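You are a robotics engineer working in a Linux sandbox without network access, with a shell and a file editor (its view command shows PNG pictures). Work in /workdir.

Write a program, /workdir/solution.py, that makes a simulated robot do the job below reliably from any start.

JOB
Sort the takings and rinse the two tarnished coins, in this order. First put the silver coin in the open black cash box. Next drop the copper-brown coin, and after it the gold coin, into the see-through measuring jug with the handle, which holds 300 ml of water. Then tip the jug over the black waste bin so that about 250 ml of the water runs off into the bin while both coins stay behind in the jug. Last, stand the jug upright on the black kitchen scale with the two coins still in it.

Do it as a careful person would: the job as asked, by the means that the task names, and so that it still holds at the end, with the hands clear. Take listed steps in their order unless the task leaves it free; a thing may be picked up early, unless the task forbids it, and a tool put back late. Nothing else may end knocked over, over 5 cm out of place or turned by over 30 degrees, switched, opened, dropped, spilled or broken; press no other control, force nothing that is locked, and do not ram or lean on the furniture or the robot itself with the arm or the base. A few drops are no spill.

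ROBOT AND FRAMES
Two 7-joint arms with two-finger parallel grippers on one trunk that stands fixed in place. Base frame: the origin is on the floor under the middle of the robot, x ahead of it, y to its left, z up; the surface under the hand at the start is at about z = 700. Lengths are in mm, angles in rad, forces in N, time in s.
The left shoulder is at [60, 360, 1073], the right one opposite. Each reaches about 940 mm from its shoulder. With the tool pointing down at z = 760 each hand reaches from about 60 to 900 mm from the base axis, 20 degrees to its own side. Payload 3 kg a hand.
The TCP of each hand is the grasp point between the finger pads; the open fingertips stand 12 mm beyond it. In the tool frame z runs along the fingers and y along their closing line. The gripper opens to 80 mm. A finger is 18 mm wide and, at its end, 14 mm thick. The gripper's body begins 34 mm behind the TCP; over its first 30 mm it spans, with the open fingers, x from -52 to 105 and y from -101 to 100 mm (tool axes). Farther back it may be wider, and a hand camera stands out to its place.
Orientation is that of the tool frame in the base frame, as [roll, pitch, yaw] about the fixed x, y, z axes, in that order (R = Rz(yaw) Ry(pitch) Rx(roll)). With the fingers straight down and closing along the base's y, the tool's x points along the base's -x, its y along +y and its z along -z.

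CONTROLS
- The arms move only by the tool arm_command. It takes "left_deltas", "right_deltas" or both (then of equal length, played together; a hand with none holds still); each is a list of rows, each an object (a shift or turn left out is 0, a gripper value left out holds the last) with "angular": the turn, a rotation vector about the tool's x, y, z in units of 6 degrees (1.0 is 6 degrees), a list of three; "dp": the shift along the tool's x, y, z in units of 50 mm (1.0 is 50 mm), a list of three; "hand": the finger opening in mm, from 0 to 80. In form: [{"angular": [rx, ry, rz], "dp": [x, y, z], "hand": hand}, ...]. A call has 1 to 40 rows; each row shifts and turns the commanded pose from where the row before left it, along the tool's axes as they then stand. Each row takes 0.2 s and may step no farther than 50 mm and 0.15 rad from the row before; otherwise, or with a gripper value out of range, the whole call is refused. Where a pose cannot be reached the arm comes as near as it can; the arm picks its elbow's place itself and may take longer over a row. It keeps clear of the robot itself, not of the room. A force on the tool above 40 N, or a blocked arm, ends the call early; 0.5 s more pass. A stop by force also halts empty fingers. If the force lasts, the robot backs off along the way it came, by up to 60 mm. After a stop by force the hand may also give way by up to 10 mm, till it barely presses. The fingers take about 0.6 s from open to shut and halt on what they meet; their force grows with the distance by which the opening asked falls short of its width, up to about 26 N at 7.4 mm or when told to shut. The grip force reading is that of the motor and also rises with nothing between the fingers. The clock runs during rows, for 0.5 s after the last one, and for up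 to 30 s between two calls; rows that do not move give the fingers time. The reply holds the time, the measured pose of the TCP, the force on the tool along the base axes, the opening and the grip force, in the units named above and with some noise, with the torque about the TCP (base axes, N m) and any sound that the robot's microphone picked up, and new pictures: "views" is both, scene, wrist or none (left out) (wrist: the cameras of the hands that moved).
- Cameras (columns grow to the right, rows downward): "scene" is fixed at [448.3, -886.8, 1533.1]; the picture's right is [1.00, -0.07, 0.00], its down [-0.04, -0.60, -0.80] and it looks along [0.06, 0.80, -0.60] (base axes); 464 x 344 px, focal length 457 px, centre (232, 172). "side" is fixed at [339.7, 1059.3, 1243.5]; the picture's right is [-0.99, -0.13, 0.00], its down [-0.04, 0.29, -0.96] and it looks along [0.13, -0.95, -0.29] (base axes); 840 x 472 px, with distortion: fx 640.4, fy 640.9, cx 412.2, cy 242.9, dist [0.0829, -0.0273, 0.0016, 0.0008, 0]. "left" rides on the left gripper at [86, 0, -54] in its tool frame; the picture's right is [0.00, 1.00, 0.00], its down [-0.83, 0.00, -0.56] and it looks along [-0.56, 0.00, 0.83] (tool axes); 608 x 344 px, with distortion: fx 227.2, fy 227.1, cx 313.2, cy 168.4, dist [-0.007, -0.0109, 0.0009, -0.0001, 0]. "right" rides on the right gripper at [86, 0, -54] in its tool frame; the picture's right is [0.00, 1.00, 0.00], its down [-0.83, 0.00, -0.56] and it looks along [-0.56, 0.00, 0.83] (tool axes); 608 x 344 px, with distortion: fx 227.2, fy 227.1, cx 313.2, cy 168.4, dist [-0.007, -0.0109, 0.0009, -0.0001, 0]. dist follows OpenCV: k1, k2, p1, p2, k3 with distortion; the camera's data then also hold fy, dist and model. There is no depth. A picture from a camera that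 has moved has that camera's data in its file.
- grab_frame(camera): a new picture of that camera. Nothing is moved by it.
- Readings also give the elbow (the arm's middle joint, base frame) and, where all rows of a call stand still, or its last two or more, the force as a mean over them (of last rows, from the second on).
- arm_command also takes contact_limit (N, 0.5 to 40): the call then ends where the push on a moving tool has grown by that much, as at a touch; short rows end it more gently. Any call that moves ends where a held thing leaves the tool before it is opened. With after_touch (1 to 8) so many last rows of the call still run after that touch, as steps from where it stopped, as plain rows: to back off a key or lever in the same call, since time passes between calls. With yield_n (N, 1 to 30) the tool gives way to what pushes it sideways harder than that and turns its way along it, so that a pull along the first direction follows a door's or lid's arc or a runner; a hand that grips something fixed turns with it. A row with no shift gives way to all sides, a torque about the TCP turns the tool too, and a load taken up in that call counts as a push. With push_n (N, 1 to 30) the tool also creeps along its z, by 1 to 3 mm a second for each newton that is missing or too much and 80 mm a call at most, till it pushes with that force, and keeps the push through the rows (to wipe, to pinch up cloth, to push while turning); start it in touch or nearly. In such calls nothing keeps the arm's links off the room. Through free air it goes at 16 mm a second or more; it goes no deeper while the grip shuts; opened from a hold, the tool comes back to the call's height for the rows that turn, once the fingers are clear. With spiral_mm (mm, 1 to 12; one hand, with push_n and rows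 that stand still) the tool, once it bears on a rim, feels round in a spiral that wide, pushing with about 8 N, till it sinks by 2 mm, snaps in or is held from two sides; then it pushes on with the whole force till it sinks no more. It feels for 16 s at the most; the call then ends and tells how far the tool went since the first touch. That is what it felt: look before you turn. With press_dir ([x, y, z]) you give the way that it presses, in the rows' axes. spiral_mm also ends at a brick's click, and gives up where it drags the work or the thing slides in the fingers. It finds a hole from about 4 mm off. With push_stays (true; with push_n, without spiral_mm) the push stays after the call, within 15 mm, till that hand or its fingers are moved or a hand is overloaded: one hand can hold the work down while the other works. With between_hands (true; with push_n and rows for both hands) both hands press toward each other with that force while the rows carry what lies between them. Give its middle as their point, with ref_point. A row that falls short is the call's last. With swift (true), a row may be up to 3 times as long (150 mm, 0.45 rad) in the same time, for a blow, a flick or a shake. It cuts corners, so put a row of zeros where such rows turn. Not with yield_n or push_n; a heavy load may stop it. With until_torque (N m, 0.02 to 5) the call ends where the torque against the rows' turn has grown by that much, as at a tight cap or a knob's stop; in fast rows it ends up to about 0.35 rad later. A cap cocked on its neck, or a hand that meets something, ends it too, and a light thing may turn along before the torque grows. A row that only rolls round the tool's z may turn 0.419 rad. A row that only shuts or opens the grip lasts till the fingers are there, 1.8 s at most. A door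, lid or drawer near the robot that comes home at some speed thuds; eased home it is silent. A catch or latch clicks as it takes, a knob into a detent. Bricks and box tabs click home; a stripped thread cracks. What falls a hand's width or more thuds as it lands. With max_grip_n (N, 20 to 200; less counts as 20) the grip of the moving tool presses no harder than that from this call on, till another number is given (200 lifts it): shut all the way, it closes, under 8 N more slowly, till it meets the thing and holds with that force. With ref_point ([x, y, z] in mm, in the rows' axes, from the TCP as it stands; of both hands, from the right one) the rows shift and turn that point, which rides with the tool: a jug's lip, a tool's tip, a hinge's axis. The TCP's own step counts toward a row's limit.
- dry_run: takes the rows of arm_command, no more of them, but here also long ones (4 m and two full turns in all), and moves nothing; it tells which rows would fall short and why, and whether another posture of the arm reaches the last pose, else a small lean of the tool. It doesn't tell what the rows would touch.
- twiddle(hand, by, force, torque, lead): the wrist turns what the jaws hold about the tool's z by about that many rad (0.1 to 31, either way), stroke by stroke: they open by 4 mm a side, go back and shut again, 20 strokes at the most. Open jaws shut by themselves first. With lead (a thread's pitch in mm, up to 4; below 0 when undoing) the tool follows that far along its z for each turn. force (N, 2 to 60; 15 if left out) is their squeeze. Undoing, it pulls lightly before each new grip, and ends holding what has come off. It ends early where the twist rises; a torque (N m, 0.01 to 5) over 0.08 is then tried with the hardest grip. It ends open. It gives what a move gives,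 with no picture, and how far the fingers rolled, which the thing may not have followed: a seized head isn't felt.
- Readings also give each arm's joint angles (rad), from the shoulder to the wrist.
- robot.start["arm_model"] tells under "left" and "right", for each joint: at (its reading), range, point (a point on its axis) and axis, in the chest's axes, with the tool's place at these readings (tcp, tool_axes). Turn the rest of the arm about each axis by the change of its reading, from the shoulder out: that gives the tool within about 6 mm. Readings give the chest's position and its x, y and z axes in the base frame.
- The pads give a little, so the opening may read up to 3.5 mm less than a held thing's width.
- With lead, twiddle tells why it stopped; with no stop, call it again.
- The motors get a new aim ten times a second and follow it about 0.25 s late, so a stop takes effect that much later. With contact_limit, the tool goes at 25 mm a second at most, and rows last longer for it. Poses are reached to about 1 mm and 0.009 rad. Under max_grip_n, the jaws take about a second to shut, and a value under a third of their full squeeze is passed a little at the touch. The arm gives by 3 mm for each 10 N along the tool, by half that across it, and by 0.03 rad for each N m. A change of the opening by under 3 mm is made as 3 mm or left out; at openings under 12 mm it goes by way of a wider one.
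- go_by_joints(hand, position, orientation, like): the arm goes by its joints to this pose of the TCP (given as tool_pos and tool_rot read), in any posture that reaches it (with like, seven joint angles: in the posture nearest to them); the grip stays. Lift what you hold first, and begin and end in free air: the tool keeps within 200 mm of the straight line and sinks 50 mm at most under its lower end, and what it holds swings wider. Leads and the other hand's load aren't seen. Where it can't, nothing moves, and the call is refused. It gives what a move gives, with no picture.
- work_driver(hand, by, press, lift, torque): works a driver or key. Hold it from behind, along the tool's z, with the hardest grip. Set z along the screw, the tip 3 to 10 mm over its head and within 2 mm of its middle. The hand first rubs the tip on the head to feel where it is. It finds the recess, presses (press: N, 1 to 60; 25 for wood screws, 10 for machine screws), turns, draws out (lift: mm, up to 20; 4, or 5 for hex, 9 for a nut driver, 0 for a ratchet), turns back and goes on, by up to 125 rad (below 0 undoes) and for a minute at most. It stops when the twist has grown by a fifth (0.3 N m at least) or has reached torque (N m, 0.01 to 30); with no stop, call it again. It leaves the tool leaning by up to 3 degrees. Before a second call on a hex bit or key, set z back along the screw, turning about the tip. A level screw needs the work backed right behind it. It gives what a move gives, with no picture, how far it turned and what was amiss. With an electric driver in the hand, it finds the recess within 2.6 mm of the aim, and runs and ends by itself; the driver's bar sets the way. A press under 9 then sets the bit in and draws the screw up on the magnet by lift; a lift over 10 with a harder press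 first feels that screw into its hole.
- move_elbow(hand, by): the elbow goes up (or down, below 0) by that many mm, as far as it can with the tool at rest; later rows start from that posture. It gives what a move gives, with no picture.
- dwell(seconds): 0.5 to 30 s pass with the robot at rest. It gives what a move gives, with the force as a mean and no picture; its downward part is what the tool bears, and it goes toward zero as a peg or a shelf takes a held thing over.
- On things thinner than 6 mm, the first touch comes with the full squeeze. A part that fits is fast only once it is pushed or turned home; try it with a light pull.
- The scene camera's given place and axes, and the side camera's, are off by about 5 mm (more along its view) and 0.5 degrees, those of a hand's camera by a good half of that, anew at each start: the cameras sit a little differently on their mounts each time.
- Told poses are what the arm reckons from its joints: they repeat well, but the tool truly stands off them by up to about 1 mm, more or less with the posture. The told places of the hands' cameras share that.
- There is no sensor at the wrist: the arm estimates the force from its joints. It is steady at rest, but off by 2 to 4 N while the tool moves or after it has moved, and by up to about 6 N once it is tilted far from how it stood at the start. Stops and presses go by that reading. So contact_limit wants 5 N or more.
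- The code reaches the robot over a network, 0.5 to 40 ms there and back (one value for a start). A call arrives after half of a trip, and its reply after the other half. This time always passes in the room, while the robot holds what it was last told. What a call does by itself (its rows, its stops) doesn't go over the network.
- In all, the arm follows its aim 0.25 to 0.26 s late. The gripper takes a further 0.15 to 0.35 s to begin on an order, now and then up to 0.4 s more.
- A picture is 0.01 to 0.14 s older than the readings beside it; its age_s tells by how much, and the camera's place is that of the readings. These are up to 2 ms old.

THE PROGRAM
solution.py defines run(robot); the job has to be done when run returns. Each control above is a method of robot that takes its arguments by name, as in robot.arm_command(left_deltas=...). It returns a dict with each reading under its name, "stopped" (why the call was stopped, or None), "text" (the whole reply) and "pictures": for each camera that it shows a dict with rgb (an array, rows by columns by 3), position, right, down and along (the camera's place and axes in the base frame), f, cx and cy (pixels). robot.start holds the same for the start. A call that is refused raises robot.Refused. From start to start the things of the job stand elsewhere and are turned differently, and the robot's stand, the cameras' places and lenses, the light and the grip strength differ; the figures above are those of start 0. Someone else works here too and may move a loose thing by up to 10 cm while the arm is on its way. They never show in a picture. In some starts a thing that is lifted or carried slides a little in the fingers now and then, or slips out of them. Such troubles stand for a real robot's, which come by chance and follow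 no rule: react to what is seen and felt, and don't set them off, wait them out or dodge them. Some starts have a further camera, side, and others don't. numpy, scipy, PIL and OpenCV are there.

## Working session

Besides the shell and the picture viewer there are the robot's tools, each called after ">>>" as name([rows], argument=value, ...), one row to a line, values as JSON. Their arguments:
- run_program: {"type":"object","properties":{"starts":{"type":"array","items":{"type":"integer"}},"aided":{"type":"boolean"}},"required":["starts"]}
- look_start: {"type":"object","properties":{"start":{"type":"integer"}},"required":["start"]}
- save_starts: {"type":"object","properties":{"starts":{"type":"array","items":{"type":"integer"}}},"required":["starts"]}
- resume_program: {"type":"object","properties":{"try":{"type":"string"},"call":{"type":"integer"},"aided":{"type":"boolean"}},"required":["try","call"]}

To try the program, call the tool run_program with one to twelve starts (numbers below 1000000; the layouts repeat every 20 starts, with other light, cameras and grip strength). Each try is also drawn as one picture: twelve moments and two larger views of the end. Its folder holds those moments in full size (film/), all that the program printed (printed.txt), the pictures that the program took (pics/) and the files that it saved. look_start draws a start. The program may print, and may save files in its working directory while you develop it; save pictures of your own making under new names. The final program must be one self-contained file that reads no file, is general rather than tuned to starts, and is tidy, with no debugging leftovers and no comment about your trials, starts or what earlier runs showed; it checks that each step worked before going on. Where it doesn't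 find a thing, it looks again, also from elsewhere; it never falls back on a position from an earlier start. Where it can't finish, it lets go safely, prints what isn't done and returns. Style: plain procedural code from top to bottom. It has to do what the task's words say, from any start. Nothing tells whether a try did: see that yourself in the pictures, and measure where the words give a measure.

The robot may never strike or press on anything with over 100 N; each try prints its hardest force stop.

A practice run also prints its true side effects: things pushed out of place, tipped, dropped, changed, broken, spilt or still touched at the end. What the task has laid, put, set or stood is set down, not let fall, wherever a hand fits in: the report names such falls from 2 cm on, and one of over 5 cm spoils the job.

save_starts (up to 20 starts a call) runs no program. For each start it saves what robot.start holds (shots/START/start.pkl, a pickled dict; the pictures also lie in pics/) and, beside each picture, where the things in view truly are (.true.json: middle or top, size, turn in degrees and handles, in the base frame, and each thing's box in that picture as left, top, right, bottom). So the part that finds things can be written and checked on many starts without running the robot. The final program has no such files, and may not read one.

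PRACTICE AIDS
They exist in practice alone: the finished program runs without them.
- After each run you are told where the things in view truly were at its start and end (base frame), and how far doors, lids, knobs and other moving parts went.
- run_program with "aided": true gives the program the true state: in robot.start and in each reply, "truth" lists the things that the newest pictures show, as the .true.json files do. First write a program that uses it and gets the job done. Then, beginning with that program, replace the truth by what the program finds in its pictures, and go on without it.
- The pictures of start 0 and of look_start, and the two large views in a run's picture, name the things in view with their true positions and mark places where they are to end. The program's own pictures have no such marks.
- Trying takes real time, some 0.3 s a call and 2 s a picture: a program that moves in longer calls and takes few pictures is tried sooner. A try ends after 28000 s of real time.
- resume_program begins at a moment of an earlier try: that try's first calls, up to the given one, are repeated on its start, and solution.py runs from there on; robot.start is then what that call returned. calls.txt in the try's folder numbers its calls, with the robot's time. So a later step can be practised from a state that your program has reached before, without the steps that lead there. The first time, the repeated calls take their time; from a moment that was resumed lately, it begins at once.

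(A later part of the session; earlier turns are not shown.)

```bash
cd /workdir; sed -n 1000,1490p solution.py
```

```text
    pose = pinch_pose(at_height(place, BENCH) + about("z", place[2]) @ [*spot, 0], yaw, lean)
    return raised(pose, 12 if vessel == "box" else JUG_HEIGHT - 24)


def plan_release(w, hand, name, vessel):
    """Where and how to let go of a coin, in the cash box not where it has lain before: (merit, (spot, yaw, lean))."""
    along = w["things"][vessel][2]
    if vessel == "box":
        spots = [(x, y) for x in (0, -35, 35, -70, 70) for y in (0, -16, -32)]
        options = [(spot, along + yaw, 0) for spot in spots for yaw in turns(12)]
        costs = [np.hypot(spot[0], spot[1] + 20) / 400 + 0.1 * abs(np.cos(yaw - along)) for spot, yaw, _ in options]
    else:
        aside = 10 if name == "gold" else -10
        options = [(aside * heading(yaw - along)[:2], yaw, lean) for yaw in turns(24) for lean in (0, 0.2, -0.2)]
        costs = [abs(lean) for _, _, lean in options]
    poses = [release_pose(w, vessel, *option) for option in options]
    paths = [[raised(pose, HOVER[vessel]), raised(pose, 30), pose] for pose in poses]
    costs += np.array([moved_by(w["things"][name], at_height(p, 0)) / 1500 for p, _ in poses])
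    if vessel == "box":
        costs += [sum(ramp(moved_by(place, at_height(p, 0)), 90, 50) for place in w["lain"]) for p, _ in poses]
    ignore = ("tray",) if vessel == "box" else ("jug",)
    return best_of(options, merits(w, hand, paths, hand_balls(34), ignore) - costs + min(costs))


def coin_merits(w, name, paths, width):
    """For each hand, the merit of each path at a coin; below -9 where it cannot be followed."""
    ratings = [rate_paths(w, hand, paths, hand_balls(width), (name,))[1:] for hand in HANDS]
    return np.array([merit(ease, gap, 18.0) - 9 * ((gap < 0) | (ease < -0.1)) for ease, gap in ratings])


def plan_pinch(w, name, vessel, misses):
    """How to take a coin with the most room, in a hand that reaches its vessel: (merit, hand, (yaw, lean)).

    Each miss, a (hand, yaw), lowers the merit of all ways, and most of those like it.
    """
    options = list(product(turns(48), (0, 0.1, -0.1, 0.17, -0.17, 0.26, -0.26, 0.38, -0.38)))
    poses = [pinch_pose(thing_frame(w, name)[0], *option) for option in options]
    paths = [[backed_off(pose, back) for back in (130, 80, 35, 0)] for pose in poses]
    values = coin_merits(w, name, paths, COIN_OPENING) - [LEAN_COST * abs(lean) for _, lean in options]
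    for hand, missed_yaw in misses:
        values -= 0.2
        values[HANDS.index(hand)] -= [0.05 * (1 + np.cos(yaw - missed_yaw)) for yaw, _ in options]
    side = np.argmax(values.max(1) + [0.5 * plan_release(w, hand, name, vessel)[0] for hand in HANDS])
    value, slant = best_of(options, values[side])
    return value, HANDS[side], slant


def plan_slide(w, name, vessel, least):
    """How to slide a coin to where its pinch has more than the least merit: (hand, (yaw, lean, roll), goal) or None."""
    start = thing_frame(w, name)[0]
    goals = level_grid(start, 100, 20, start[2]).reshape(-1, 3)
    room = things_distance(w, np.linspace(start, goals, 15) + UP, (name,))
    goals = [goal for goal, gap in zip(goals, room.min(0))
             if gap > min(12, room[0, 0] - 1) and inside_bench(w, goal) > 25 and moved_by(start, goal) > 10]
    if not goals:
        return None
    slants = list(product(w["things"]["box"][2] + turns(12), (0, 0.17, -0.17)))
    paths = [[pinch_pose(goal, *slant)] for goal in goals for slant in slants]
    values = coin_merits(w, name, paths, COIN_OPENING).reshape(2, len(goals), -1)
    values -= [LEAN_COST * abs(lean) for _, lean in slants]
    releases = np.array([0.5 * plan_release(w, hand, name, vessel)[0] for hand in HANDS])
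    values = (values.max(2).T + releases - releases.max()).max(1)
    values = np.where(values > least, values, -9) - [moved_by(start, goal) / 400 for goal in goals]

    slants = product(w["things"]["box"][2] + turns(12), (0, 0.25, -0.25, 0.5, -0.5, -0.75), (0, 0.28, -0.28))
    options = list(product(np.argsort(-values)[:6], slants))
    poses = [press_pose(start, *slant) for _, slant in options]
    paths = [[backed_off((p + share * (goals[i] - start), R), back)
              for share, back in ((0, 130), (0, 40), (0, 0), (1, 0), (0.75, 33), (0.5, 65))]
             for (p, R), (i, _) in zip(poses, options)]
    totals = coin_merits(w, name, paths, 0) + [values[i] - 0.4 * np.hypot(*slant[1:]) for i, slant in options]
    side = np.argmax(totals.max(1))
    total, (i, slant) = best_of(options, totals[side])
    return (HANDS[side], slant, goals[i]) if total > -9 else None


def holding(grip, base, turn):
    """The tool's pose that puts the jug's base and axes there; a grip is the tool's pose in the jug's frame."""
    return base + turn @ grip[0], turn @ grip[1]


def pour_frame(w, hand, way, tilt):
    """The jug's base and axes at a tilt: its foot above the bin's rim, its lip over the bin once water can run."""
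    yaw, short = way
    turn = about("z", yaw) @ about("y", -tilt)
    short *= 1 + 3.0 * max(0.0, 1 - tilt / np.radians(50))
    height = BENCH + BIN_HEIGHT + 29 + max(0.0, -(turn @ ([-50, 0, 0] - JUG_LIP))[2])
    lip = at_height(w["things"]["bin"], height) + short * toward_shoulder(w, hand, w["things"]["bin"])
    return lip + 10 * heading(yaw) - turn @ JUG_LIP, turn


def plan_pour(w, hand, grip):
    """How to tip the jug over the bin: (merit, (the handle's yaw, the stream's way short of the middle))."""
    options = [(yaw, short) for yaw in turns(24) for short in (0, 20, 40, 55, 68, 80)]
    tilts = np.radians([0, 25, 50, 60, 70, 80])
    paths = [[holding(grip, *pour_frame(w, hand, way, tilt)) for tilt in tilts] for way in options]
    costs = [(short / 100) ** 2 for _, short in options]
    return best_of(options, merits(w, hand, paths, hand_balls(50, grip), ("jug",), 20.0) - costs)


def standing_merits(w, hand, grip, stands):
    """The merit of taking or leaving the jug at each (base, yaw)."""
    poses = [holding(grip, base, about("z", yaw)) for base, yaw in stands]
    paths = [[raised(pose, 70), pose, backed_off(pose, 70)] for pose in poses]
    return merits(w, hand, paths, hand_balls(JUG_OPENING), ("jug",))


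def plan_weighing(w, hand, grip):
    """How to stand the jug on the scale: (merit, (base, yaw))."""
    pan = at_height(w["things"]["scale"], BENCH + SCALE_HEIGHT)
    stands = [(pan + short * toward_shoulder(w, hand, pan), yaw) for yaw in turns(36) for short in (0, 8, 16)]
    costs = [(np.linalg.norm(base - pan) / 30) ** 2 for base, _ in stands]
    return best_of(stands, standing_merits(w, hand, grip, stands) - costs)


def plan_grips(w, to_pour):
    """Each way to hold the jug, one finger inside the rim and one outside the handle, with its merit for the rest."""
    plans = []
    for hand in HANDS:
        for lean in (0, 0.09, 0.17, 0.24):
            for side in (1, -1):
                grip = JUG_GRIP, about("y", lean) @ tool_down(side * np.pi / 2)
                value = plan_weighing(w, hand, grip)[0]
                if to_pour:
                    value = max(value, -REGRIP_COST) + plan_pour(w, hand, grip)[0]
                plans.append((value - 1.5 * lean, hand, grip))
    return sorted(plans, key=lambda plan: -plan[0])


def plan_shift(w, name):
    """A free place for the jug a little way off, where it is no longer in the way of this coin."""
    places = w["things"]["jug"] + np.vstack([ring(60, 0), ring(100, 0)])
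    room = np.min([things_distance(w, places * [1, 1, 0] + UP * (BENCH + z), ("jug", name)) for z in (1, 140)], 0)
    from_coin = np.linalg.norm((places - w["things"][name])[:, :2], axis=1)
    values = np.minimum(room, 90) + np.minimum(from_coin, 150) / 2
    values += [min(inside_bench(w, place), 90) - moved_by(w["things"]["jug"], place) / 5 for place in places]
    return places[np.argmax(values)]


def plan_restand(w, held, wanted):
    """How to stand the jug back on the bench so that another grip can take it: (merit, (base, yaw))."""
    stands = [(thing_frame(w, "jug")[0], w["things"]["jug"][2] + yaw) for yaw in turns(36)]
    costs = [0.05 * abs(wrap(yaw - w["things"]["jug"][2])) for _, yaw in stands]
    return best_of(stands, standing_merits(w, *held, stands) + standing_merits(w, *wanted, stands) - costs)


# ---------------------------------------------------------------- the coins

def holds_coin(w, hand, name):
    return -6.0 < opening(w, hand) - COIN_WIDTH[name] < 0.4


def touch_coin(w, hand, name, width, aim, slant):
    """Bring the fingers down at a coin, looking on the way, till they touch; their pose, or None to try afresh."""
    park(w, other_hand(hand))
    set_opening(w, hand, width)
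    pose = aim(thing_frame(w, name)[0], *slant)
    if not travel(w, hand, backed_off(pose, 130)):
        return None
    if check_place(w, "jug") > 12 and np.linalg.norm(w["things"]["jug"][:2] - pose[0][:2]) < 260:
        return None
    for back, leeway in ((130, 12), (28, 6) if width else (80, 6)):
        if not reach(w, hand, [backed_off(pose, back)], step=25) or check_place(w, name, [hand], back < 130) > leeway:
            break
        pose = aim(thing_frame(w, name)[0], *slant)
    else:
        reach(w, hand, [raised(pose, 7)], step=8, within=0.7)
        if touch_down(w, hand, raised(pose, -7)) and tool_pose(w, hand)[0][2] < pose[0][2] + 3.5:
            return pose
    move(w, hand, [backed_off(pose, 130)], step=25)
    return None


def slide_coin(w, name, hand, slant, goal):
    """Draw a coin to a free spot with the tip of the shut fingers."""
    pose = touch_coin(w, hand, name, 0, press_pose, slant)
    if pose:
        p, R = raised(tool_pose(w, hand), -2)
        move(w, hand, [(p, R), (p + goal - thing_frame(w, name)[0], R)], step=4)
        w["things"][name] = at_height(w["things"][name] + tool_pose(w, hand)[0] - p, 0)
        move(w, hand, [raised(tool_pose(w, hand), 8), backed_off(pose, 130)], step=15)


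def pick_up_coin(w, name, hand, slant):
    """Pinch the coin by its edge and lift it; False if it is to be tried afresh."""
    pose = touch_coin(w, hand, name, COIN_OPENING, pinch_pose, slant)
    if pose is None:
        return False
    set_opening(w, hand, 0)
    if holds_coin(w, hand, name):
        move(w, hand, [backed_off(pose, 12)], step=4)
    if holds_coin(w, hand, name):
        w["coin"] = hand, name, pose
        move(w, hand, [backed_off(pose, 45)], step=15)
        return True
    set_opening(w, hand, COIN_OPENING)
    move(w, hand, [backed_off(pose, 130)], step=25)
    return False


def fall_risk(w, vessel):
    """A cost for ways on which a coin that slipped would fall far, off the bench or into the wrong vessel."""
    traps = [(w["things"][trap][:2], radius) for trap, radius in (("jug", 105), ("bin", 150)) if trap != vessel]

    def risk(points):
        by_edge = [max(0, 60 - inside_bench(w, p)) for p in points]
        over = [np.mean(np.linalg.norm(points[:, :2] - middle, axis=1) < radius) for middle, radius in traps]
        return np.mean(by_edge) / 150 + 1.5 * sum(over) + np.mean(points[:, 2] - BENCH) / 800
    return risk


def before_box(w, path):
    """How many poses of a path come before the cash box's tray."""
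    origin, axes = thing_frame(w, "box")
    near = [solid_distance("box", (at_height(p, BENCH + 20) - origin) @ axes) < 25 for p, _ in path]
    return max(near.index(True), 1)


def deliver_coin(w, hand, name, vessel):
    """Lay the held coin in the cash box or drop it into the jug; False if it left the fingers before."""
    for _ in range(TRIES):
        if not holds_coin(w, hand, name):
            return False
        way = plan_release(w, hand, name, vessel)[1]
        hover = raised(release_pose(w, vessel, *way), HOVER[vessel])
        path = route(w, hand, hover, hand_balls(25), (name, "tray"), BENCH + 80, fall_risk(w, vessel))
        if path is None:
            raise Failed(f"there is no clear way to the {vessel}")
        halt = before_box(w, path) if vessel == "box" else len(path)
        arrived = reach(w, hand, path[:halt], step=30, within=5)
        if not arrived or check_place(w, vessel) > 14:
            continue
        pose = release_pose(w, vessel, *way)
        arrived = holds_coin(w, hand, name) and move(w, hand, [*path[halt:], raised(pose, 28)], step=25)
        arrived = arrived and move(w, hand, [pose], step=5, contact_limit=10)
        if not holds_coin(w, hand, name) and pose_error(w, hand, pose) > 8:
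            return False
        arrived = arrived or not holds_coin(w, hand, name)
        if arrived:
            set_opening(w, hand, COIN_WIDTH[name] + 11)
            call(w, "dwell", seconds=0.5)
        move(w, hand, [(at_height(tool_pose(w, hand)[0], pose[0][2] + 110), tool_pose(w, hand)[1])], step=20)
        if arrived:
            return True
    raise Failed(f"the {name} coin could not be brought to the {vessel}")


def move_coin(w, name, vessel):
    """Take a coin to its vessel; one that slips is taken again from where it lands."""
    w["lain"].append(w["things"][name])
    misses = []
    for _ in range(4 * TRIES):
        value, hand, slant = plan_pinch(w, name, vessel, misses)
        slide = plan_slide(w, name, vessel, value + 0.15) if value < -1.15 else None
        if slide:
            slide_coin(w, name, *slide)
            misses = []
        elif value < -1.8 and np.linalg.norm((w["things"]["jug"] - w["things"][name])[:2]) < 130:
            shift_jug(w, name)
            misses = []
        elif value < -9:
            break
        elif pick_up_coin(w, name, hand, slant):
            released = deliver_coin(w, hand, name, vessel)
            w["coin"], misses = None, []
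            if coin_arrived(w, hand, name, vessel, released):
                return tick_off(w, name)
            w["lain"].append(w["things"][name])
        else:
            misses.append((hand, slant[0]))
    if vessel != "box" or not lies_in_box(w, w["things"][name]):
        raise Failed(f"the {name} coin could not be picked up")
    print(f"The {name} coin fell into the cash box and could not be laid down anew.")
    tick_off(w, name)


def tick_off(w, name):
    w["coins"].remove(name)
    del w["things"][name]


# ---------------------------------------------------------------- the jug

def jug_frame(w):
    """The base and axes of the jug in the hand."""
    hand, (p, R) = w["held"]
    tcp, axes = tool_pose(w, hand)
    return tcp - axes @ R.T @ p, axes @ R.T


def jug_has_slid(w):
    return np.linalg.norm(w["held"][1][0] - JUG_GRIP) > 7.5


def take_jug(w, hand, grip):
    """Grip the jug where it stands and lift it; False if it is to be tried afresh."""
    park(w, other_hand(hand))
    set_opening(w, hand, JUG_OPENING)
    pose = holding(grip, *thing_frame(w, "jug"))
    if not travel(w, hand, backed_off(pose, 130)):
        return False
    for back, leeway in ((130, 15), (62, 8)):
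        if not reach(w, hand, [backed_off(pose, back)], step=25) or check_place(w, "jug", [hand], back < 130) > leeway:
            return False
        pose = holding(grip, *thing_frame(w, "jug"))
    reach(w, hand, [backed_off(pose, 58)], step=10, within=1.0)
    if move(w, hand, [pose], step=5, contact_limit=8) and pose_error(w, hand, pose) < 5:
        set_opening(w, hand, 0)
        if abs(opening(w, hand) - JUG_GRIP_WIDTH) < 6:
            w["held"] = hand, grip
            if move(w, hand, [raised(pose, 12)], step=3):
                move(w, hand, [raised(pose, 45)], step=10)
            return check_grip(w)
        set_opening(w, hand, JUG_OPENING)
    move(w, hand, [backed_off(pose, 130)], step=15)
    return False


def carry_jug(w, base, yaw):
    """Bring the held jug upright to a place in the air, high over the bench if the way is long."""
    hand, grip = w["held"]
    lowest = BENCH + JUG_GRIP[2] + 100 if np.linalg.norm((jug_frame(w)[0] - base)[:2]) > 30 else 0.0
    path = route(w, hand, holding(grip, base, about("z", yaw)), hand_balls(50, grip), ("jug",), lowest)
    if path is None:
        raise Failed("there is no clear way for the jug")
    arrived = reach(w, hand, path, step=35, turn=0.12, within=4)
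    if not check_grip(w):
        raise Failed("the jug slipped out of the fingers")
    return arrived


def stand_jug(w, base, yaw):
    """Lower the jug from above this place till it stands, let go and draw the fingers out."""
    hand, grip = w["held"]
    pose = holding(grip, base, about("z", yaw))
    move(w, hand, [raised(pose, 15)], step=5, turn=0.05, contact_limit=10)
    stands = touch_down(w, hand, raised(pose, -12)) and tool_pose(w, hand)[0][2] < pose[0][2] + 13
    if not stands and opening(w, hand) > 2:
        move(w, hand, [raised(pose, 45)], step=12)
        check_grip(w)
        return False
    if stands:
        width = opening(w, hand)
        set_opening(w, hand, width + 6)
        set_opening(w, hand, min(width + 28, JUG_OPENING) if width > 30 else 22)
    w["held"], w["things"]["jug"] = None, at_height(base, yaw)
    pose = tool_pose(w, hand)
    move(w, hand, [backed_off(pose, 62), raised(backed_off(pose, 70), 60)], step=12)
    return True


def restand_jug(w, wanted):
    """Stand the held jug back on the bench: as it hangs, or turned to suit another grip wanted next."""
    base, yaw = plan_restand(w, w["held"], wanted)[1]
    for _ in range(TRIES):
        if (carry_jug(w, base + 45 * UP, yaw) and stand_jug(w, base, yaw)) or not w["held"]:
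            return
    raise Failed("the jug could not be stood back on the bench")


def get_jug(w, to_pour):
    """End with the jug in a grip that suits what is left to do, by way of another grip if need be."""
    for _ in range(2 * TRIES):
        plans = plan_grips(w, to_pour)
        if w["held"]:
            restand_jug(w, plans[0][1:])
        stand = [(thing_frame(w, "jug")[0], w["things"]["jug"][2])]
        taking = np.array([standing_merits(w, hand, grip, stand)[0] for _, hand, grip in plans])
        totals = taking + [value for value, _, _ in plans]
        if totals.max() < plans[0][0] + taking.max() - 2 * REGRIP_COST:
            take_jug(w, *plans[np.argmax(taking)][1:])
        elif take_jug(w, *plans[np.argmax(totals)][1:]):
            return
    raise Failed("the jug could not be picked up")


def shift_jug(w, name):
    """Stand the jug away from a coin that lies at its foot."""
    get_jug(w, to_pour=True)
    w["things"]["jug"] = plan_shift(w, name)
    restand_jug(w, w["held"])


def jug_tilt(w):
    return np.arcsin(jug_frame(w)[1][2, 0])


def tip_jug(w, way, tilt, turn):
    """Turn the jug about its lip to this tilt."""
    hand, grip = w["held"]
    tilts = np.linspace(jug_tilt(w), tilt, 12)[1:]
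    return reach(w, hand, [holding(grip, *pour_frame(w, hand, way, t)) for t in tilts], step=20, turn=turn, within=1.0)


def bring_over_bin(w):
    """End with the jug well seated in the fingers and tipped over the bin, short of pouring; the way it is tipped."""
    for spare in reversed(range(TRIES + 1)):
        if not w["held"] or spare > 2 and jug_has_slid(w):
            get_jug(w, to_pour=True)
        if spare > 2 and jug_has_slid(w):
            continue
        hand = w["held"][0]
        way, cameras = plan_pour(w, *w["held"])[1], ("scene", other_hand(hand))
        if not carry_jug(w, pour_frame(w, hand, way, 0.0)[0], way[0]) or spare > 2 and jug_has_slid(w):
            continue
        if check_place(w, "bin", cameras) == 0:
            if tip_jug(w, way, np.radians(46), 0.06) and check_place(w, "bin", cameras) == 0:
                return way
            if check_grip(w):
                tip_jug(w, way, 0.0, 0.07)
    raise Failed("the jug could not be brought over the bin")


def pour_off(w):
    way = bring_over_bin(w)
    final = np.radians(np.interp(WATER_ML - POUR_ML, KEPT_ML, KEPT_TILT))
    for tilt in (np.radians(62), np.radians(72), final, final):
        if not check_grip(w):
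            raise Failed("the jug slipped out of the fingers")
        if jug_tilt(w) < tilt - 0.012:
            tip_jug(w, way, tilt, 0.015)
    call(w, "dwell", seconds=4)
    poured = WATER_ML - np.interp(-np.degrees(jug_tilt(w)), -np.array(KEPT_TILT), KEPT_ML)
    tip_jug(w, way, np.radians(50), 0.05)
    tip_jug(w, way, 0.0, 0.08)
    if poured < POUR_ML - 25:
        raise Failed(f"only about {poured:.0f} ml ran off")


def weigh_jug(w):
    for _ in range(TRIES):
        if not w["held"] or plan_weighing(w, *w["held"])[0] < -0.9:
            get_jug(w, to_pour=False)
        hand = w["held"][0]
        base, yaw = plan_weighing(w, *w["held"])[1]
        pan = w["things"]["scale"].copy()
        if not carry_jug(w, base + 60 * UP, yaw):
            continue
        if check_place(w, "scale") < 15 and stand_jug(w, base + at_height(w["things"]["scale"] - pan, 0), yaw):
            check_place(w, "jug", [hand])
            if np.linalg.norm(w["things"]["jug"][:2] - w["things"]["scale"][:2]) < 30:
                return
    raise Failed("the jug could not be stood on the middle of the scale")


# ---------------------------------------------------------------- the job

def let_go_safely(w):
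    """Set what is held down where it was taken."""
    if w["held"]:
        restand_jug(w, w["held"])
    if w["coin"] and holds_coin(w, *w["coin"][:2]):
        hand, name, pose = w["coin"]
        if not (travel(w, hand, backed_off(pose, 130)) and reach(w, hand, [backed_off(pose, 12)], step=20)):
            raise Failed(f"the {name} coin could not be laid back")
        touch_down(w, hand, raised(pose, -7))
        set_opening(w, hand, COIN_OPENING)
        move(w, hand, [backed_off(pose, 130)], step=25)
    w["coin"] = None


def run(robot):
    w = {"robot": robot, "now": dict(robot.start), "arm": {hand: read_arm(robot.start, hand) for hand in HANDS},
         "pad_errors": {hand: [] for hand in HANDS}, "scene_error": (np.zeros(3), np.eye(3)),
         "bench": np.zeros((0, 2)), "things": {}, "coins": list(COIN_WIDTH), "lain": [], "held": None, "coin": None}
    steps = [("the silver coin into the cash box", move_coin, ("silver", "box")),
             ("the copper coin into the jug", move_coin, ("copper", "jug")),
             ("the gold coin into the jug", move_coin, ("gold", "jug")),
             ("pouring the water off", pour_off, ()),
             ("the jug onto the scale", weigh_jug, ())]
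    failures = 0
    while steps and failures < TRIES:
        try:
            let_go_safely(w)
            survey(w)
            while steps:
                _, step, arguments = steps[0]
                step(w, *arguments)
                print("Done:", steps.pop(0)[0])
                failures = 0
        except (Failed, robot.Refused) as reason:
            print(f"Held up: {reason}.")
            failures += 1
    if steps:
        print("Not done:", "; ".join(name for name, _, _ in steps))
    try:
        let_go_safely(w)
        for hand in sorted(HANDS, key=lambda hand: -pose_error(w, hand, w["arm"][hand]["rest"])):
            park(w, hand)
    except (Failed, robot.Refused) as reason:
        print(f"The hands are not clear: {reason}.")
```

```bash
cd /workdir; ls runs | tail -22; ls runs/031_start116; head -c 2500 runs/031_start116/calls.txt; echo; cat runs/031_start116/printed.txt; cat dev/fin.py dev/truth.py dev/j1.py dev/build.sh
```

```text
022_start106
022_start107
022_start108
022_start109
023_start104
024_start104
025_start104
026_start50
027_start50
028_start104
029_start104
030_start104
031_start110
031_start111
031_start112
031_start113
031_start114
031_start115
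031_start116
031_start117
031_start118
031_start119
calls.txt
film
film.png
pics
printed.txt
solution.py
1 0.1 s grab_frame
2 0.1 s grab_frame
3 0.1 s grab_frame
4 3.1 s arm_command
5 4.6 s arm_command
6 4.6 s grab_frame
7 6.8 s arm_command
8 6.8 s grab_frame
9 9.8 s arm_command
10 12.9 s arm_command
11 12.9 s grab_frame
12 15.1 s arm_command
13 15.1 s grab_frame
14 22.6 s arm_command
15 25.8 s arm_command
16 25.8 s grab_frame
17 25.8 s grab_frame
18 25.8 s grab_frame
19 27.0 s arm_command
20 27.0 s grab_frame
21 29.0 s arm_command
22 29.0 s grab_frame
23 30.7 s arm_command
24 32.9 s arm_command
25 34.0 s arm_command
26 35.4 s arm_command
27 36.7 s arm_command
28 39.2 s arm_command
29 40.3 s arm_command
30 41.9 s arm_command
31 41.9 s grab_frame
32 44.2 s arm_command
33 44.2 s grab_frame
34 44.3 s grab_frame
35 44.3 s grab_frame
36 45.5 s arm_command
37 45.5 s grab_frame
38 47.5 s arm_command
39 47.5 s grab_frame
40 49.2 s arm_command
41 49.9 s arm_command
42 50.6 s arm_command
43 52.7 s arm_command
44 53.8 s arm_command
45 55.1 s arm_command
46 56.5 s arm_command
47 59.1 s arm_command
48 59.1 s grab_frame
49 59.1 s grab_frame
50 59.1 s grab_frame
51 61.9 s arm_command
52 63.8 s arm_command
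53 64.9 s arm_command
54 65.9 s dwell
55 67.8 s arm_command
56 67.8 s grab_frame
57 72.4 s arm_command
58 73.5 s arm_command
59 78.8 s arm_command
60 78.8 s grab_frame
61 78.8 s grab_frame
62 78.9 s grab_frame
63 80.1 s arm_command
64 80.1 s grab_frame
65 82.2 s arm_command
66 82.2 s grab_frame
67 84.0 s arm_command
68 84.7 s arm_command
69 87.3 s arm_command
70 88.9 s arm_command
71 91.2 s arm_command
72 92.5 s arm_command
73 96.0 s arm_command
74 96.0 s grab_frame
75 96.0 s grab_frame
76 96.0 s grab_frame
77 98.1 s arm_command
78 100.0 s arm_command
79 100.9 s arm_command
80 101.9 s dwell
81 103.8 s arm_command
82 103.8 s grab_frame
83 106.1 s arm_command
84 108.3 s arm_command
85 108.3 s grab_frame
86 108.3 s grab_frame
87 108.4 s grab_frame
88 109.7 s arm_command
89 109.7 s grab_frame
90 111.8 s arm_command
91 111.8 s grab_frame
92 113.7 s arm_command
93 114.4 s arm_command
94 115.1 s arm_command
95 118.1 s arm_command
96 119.8 s arm_command
97 121.1 s arm_command
98 122.5 s arm_command
99 126.1 s arm_command
100 126.1 s grab_frame
101 126.1 s grab_frame
102 126.1 s grab_frame
103 128.4 s arm_command
104 130.3 s arm_command
105 131.5 s arm_command
106 132.5 s dwell
107 134.4 s arm_command
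108 134.4 s grab_frame
109 141.4 s arm_command
110 147.6 s arm_command
111 148.3 s arm_command
112 148.3 s grab_frame
113 150.1 s arm_command
114 150.1 s grab_frame
115 151.2 s arm_co
Done: the silver coin into the cash box
Done: the copper coin into the jug
Done: the gold coin into the jug
Done: pouring the water off
Done: the jug onto the scale
"""fin.py NNN: montage of the last hand picture (jug from above) and the display for each try."""
import sys,glob,json,re,cv2,numpy as np
sys.path.insert(0,'/workdir/dev')
from mont import mont
ims=[]
for d in sorted(sum([glob.glob(f'/workdir/runs/{a}_*') for a in sys.argv[1:]],[]),key=lambda d:int(d.split('start')[1])):
    f=sorted([p for p in glob.glob(d+'/pics/*.png') if re.search('left|right',p.split('/')[-1])],key=lambda p:int(p.split('/')[-1].split('_')[0]))[-1]
    im=cv2.imread(f)[:,124:504].copy(); im=np.uint8((im/255)**0.85*255)
    cv2.putText(im,d.split('/')[-1],(4,14),0,0.5,(0,255,255),1); ims.append(im)
    P=[l.strip() for l in open(d+'/printed.txt')]
    print(d.split('/')[-1],sum(l.startswith('Done') for l in P),[l for l in P if not l.startswith('Done')],open(d+'/calls.txt').read().split('\n')[-2])
mont(ims,'/workdir/v/fin.png',4)
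import json,glob,pickle,numpy as np
def to_things(lst):
    T={}
    for t in lst:
        n=t['name']; yaw=np.radians(t.get('yaw',0))
        if n=='coin':
            k={21:'silver',26:'copper',23:'gold'}[int(round(max(t['size'][:2])))]
            T[k]=np.array([*t['centre'][:2],0.])
        elif n=='measuring jug':
            T['jug']=np.array([t['centre'][0]-14.2*np.cos(yaw),t['centre'][1]-14.2*np.sin(yaw),yaw])
        elif n=='waste bin': T['bin']=np.array([*t['centre'][:2],0.])
        elif n=='cash box': T['box']=np.array([*t['centre'][:2],yaw])
        elif n=='kitchen scale pan': T['scale']=np.array([*t['top'][:2],yaw])
    return T
def layout(s):
    T={}
    for f in glob.glob(f'/workdir/shots/{s}/pics/*.true.json'):
        T.update(to_things(json.load(open(f))['things']))
    return T,pickle.load(open(f'/workdir/shots/{s}/start.pkl','rb'))
if __name__=='__main__':
    for s in range(20):
        T,st=layout(s)
        print(s,' '.join(f"{k}({v[0]:.0f},{v[1]:.0f}"+(f",{np.degrees(v[2]):.0f})" if k in('jug','box','scale') else ')') for k,v in sorted(T.items())), list(st['pictures']), st['chest position'])
from sl import *
import json,pickle
def layout(s):
    T={}
    for f in glob.glob(f'/workdir/shots/{s}/pics/*.true.json'):
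        for t in json.load(open(f))['things']:
            n=t['name']; yaw=np.radians(t.get('yaw',0))
            if n=='coin': T[{21:'silver',26:'copper',23:'gold'}[int(round(max(t['size'][:2])))]]=np.array([*t['centre'][:2],0.])
            elif n=='measuring jug': T['jug']=np.array([t['centre'][0]-14.2*np.cos(yaw),t['centre'][1]-14.2*np.sin(yaw),yaw])
            elif n=='waste bin': T['bin']=np.array([*t['centre'][:2],yaw])
            elif n=='cash box': T['box']=np.array([*t['centre'][:2],yaw])
            elif n=='kitchen scale pan': T['scale']=np.array([*t['top'][:2],yaw])
    return T
if __name__=='__main__':
  for s in range(20):
    T=layout(s); b=T['bin']; R=about('z',b[2]+np.pi/2)[:2,:2]
    st_=pickle.load(open(f'/workdir/shots/{s}/start.pkl','rb'))
    loc=lambda p:(p[:2]-b[:2])@R+[510,350]
    print(s,'yaw %4.0f'%np.degrees(b[2]+np.pi/2),'robot',np.round(loc(np.zeros(2))),*[f"{n[:3]} {np.int32(np.round(loc(T[n])))}"+(' %4.0f'%np.degrees(wrap(T[n][2]-b[2]-np.pi/2)) if n in('jug','box','scale') else '') for n in('jug','box','scale','silver','copper','gold') if n in T],np.round(st_['chest position']))
#!/bin/bash
cd /workdir/dev
case $1 in
 truth) cat p1_head.py p2_motion.py p4_plan.py p5_job.py hook_log.py hook_truth.py > ../solution.py;;
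 log) cat p1_head.py p2_motion.py p3_sight.py p4_plan.py p5_job.py hook_log.py hook_sight.py > ../solution.py;;
 final) cat p1_head.py p2_motion.py p3_sight.py p4_plan.py p5_job.py > ../solution.py;;
esac
python3 -m py_compile ../solution.py && wc -l ../solution.py
```

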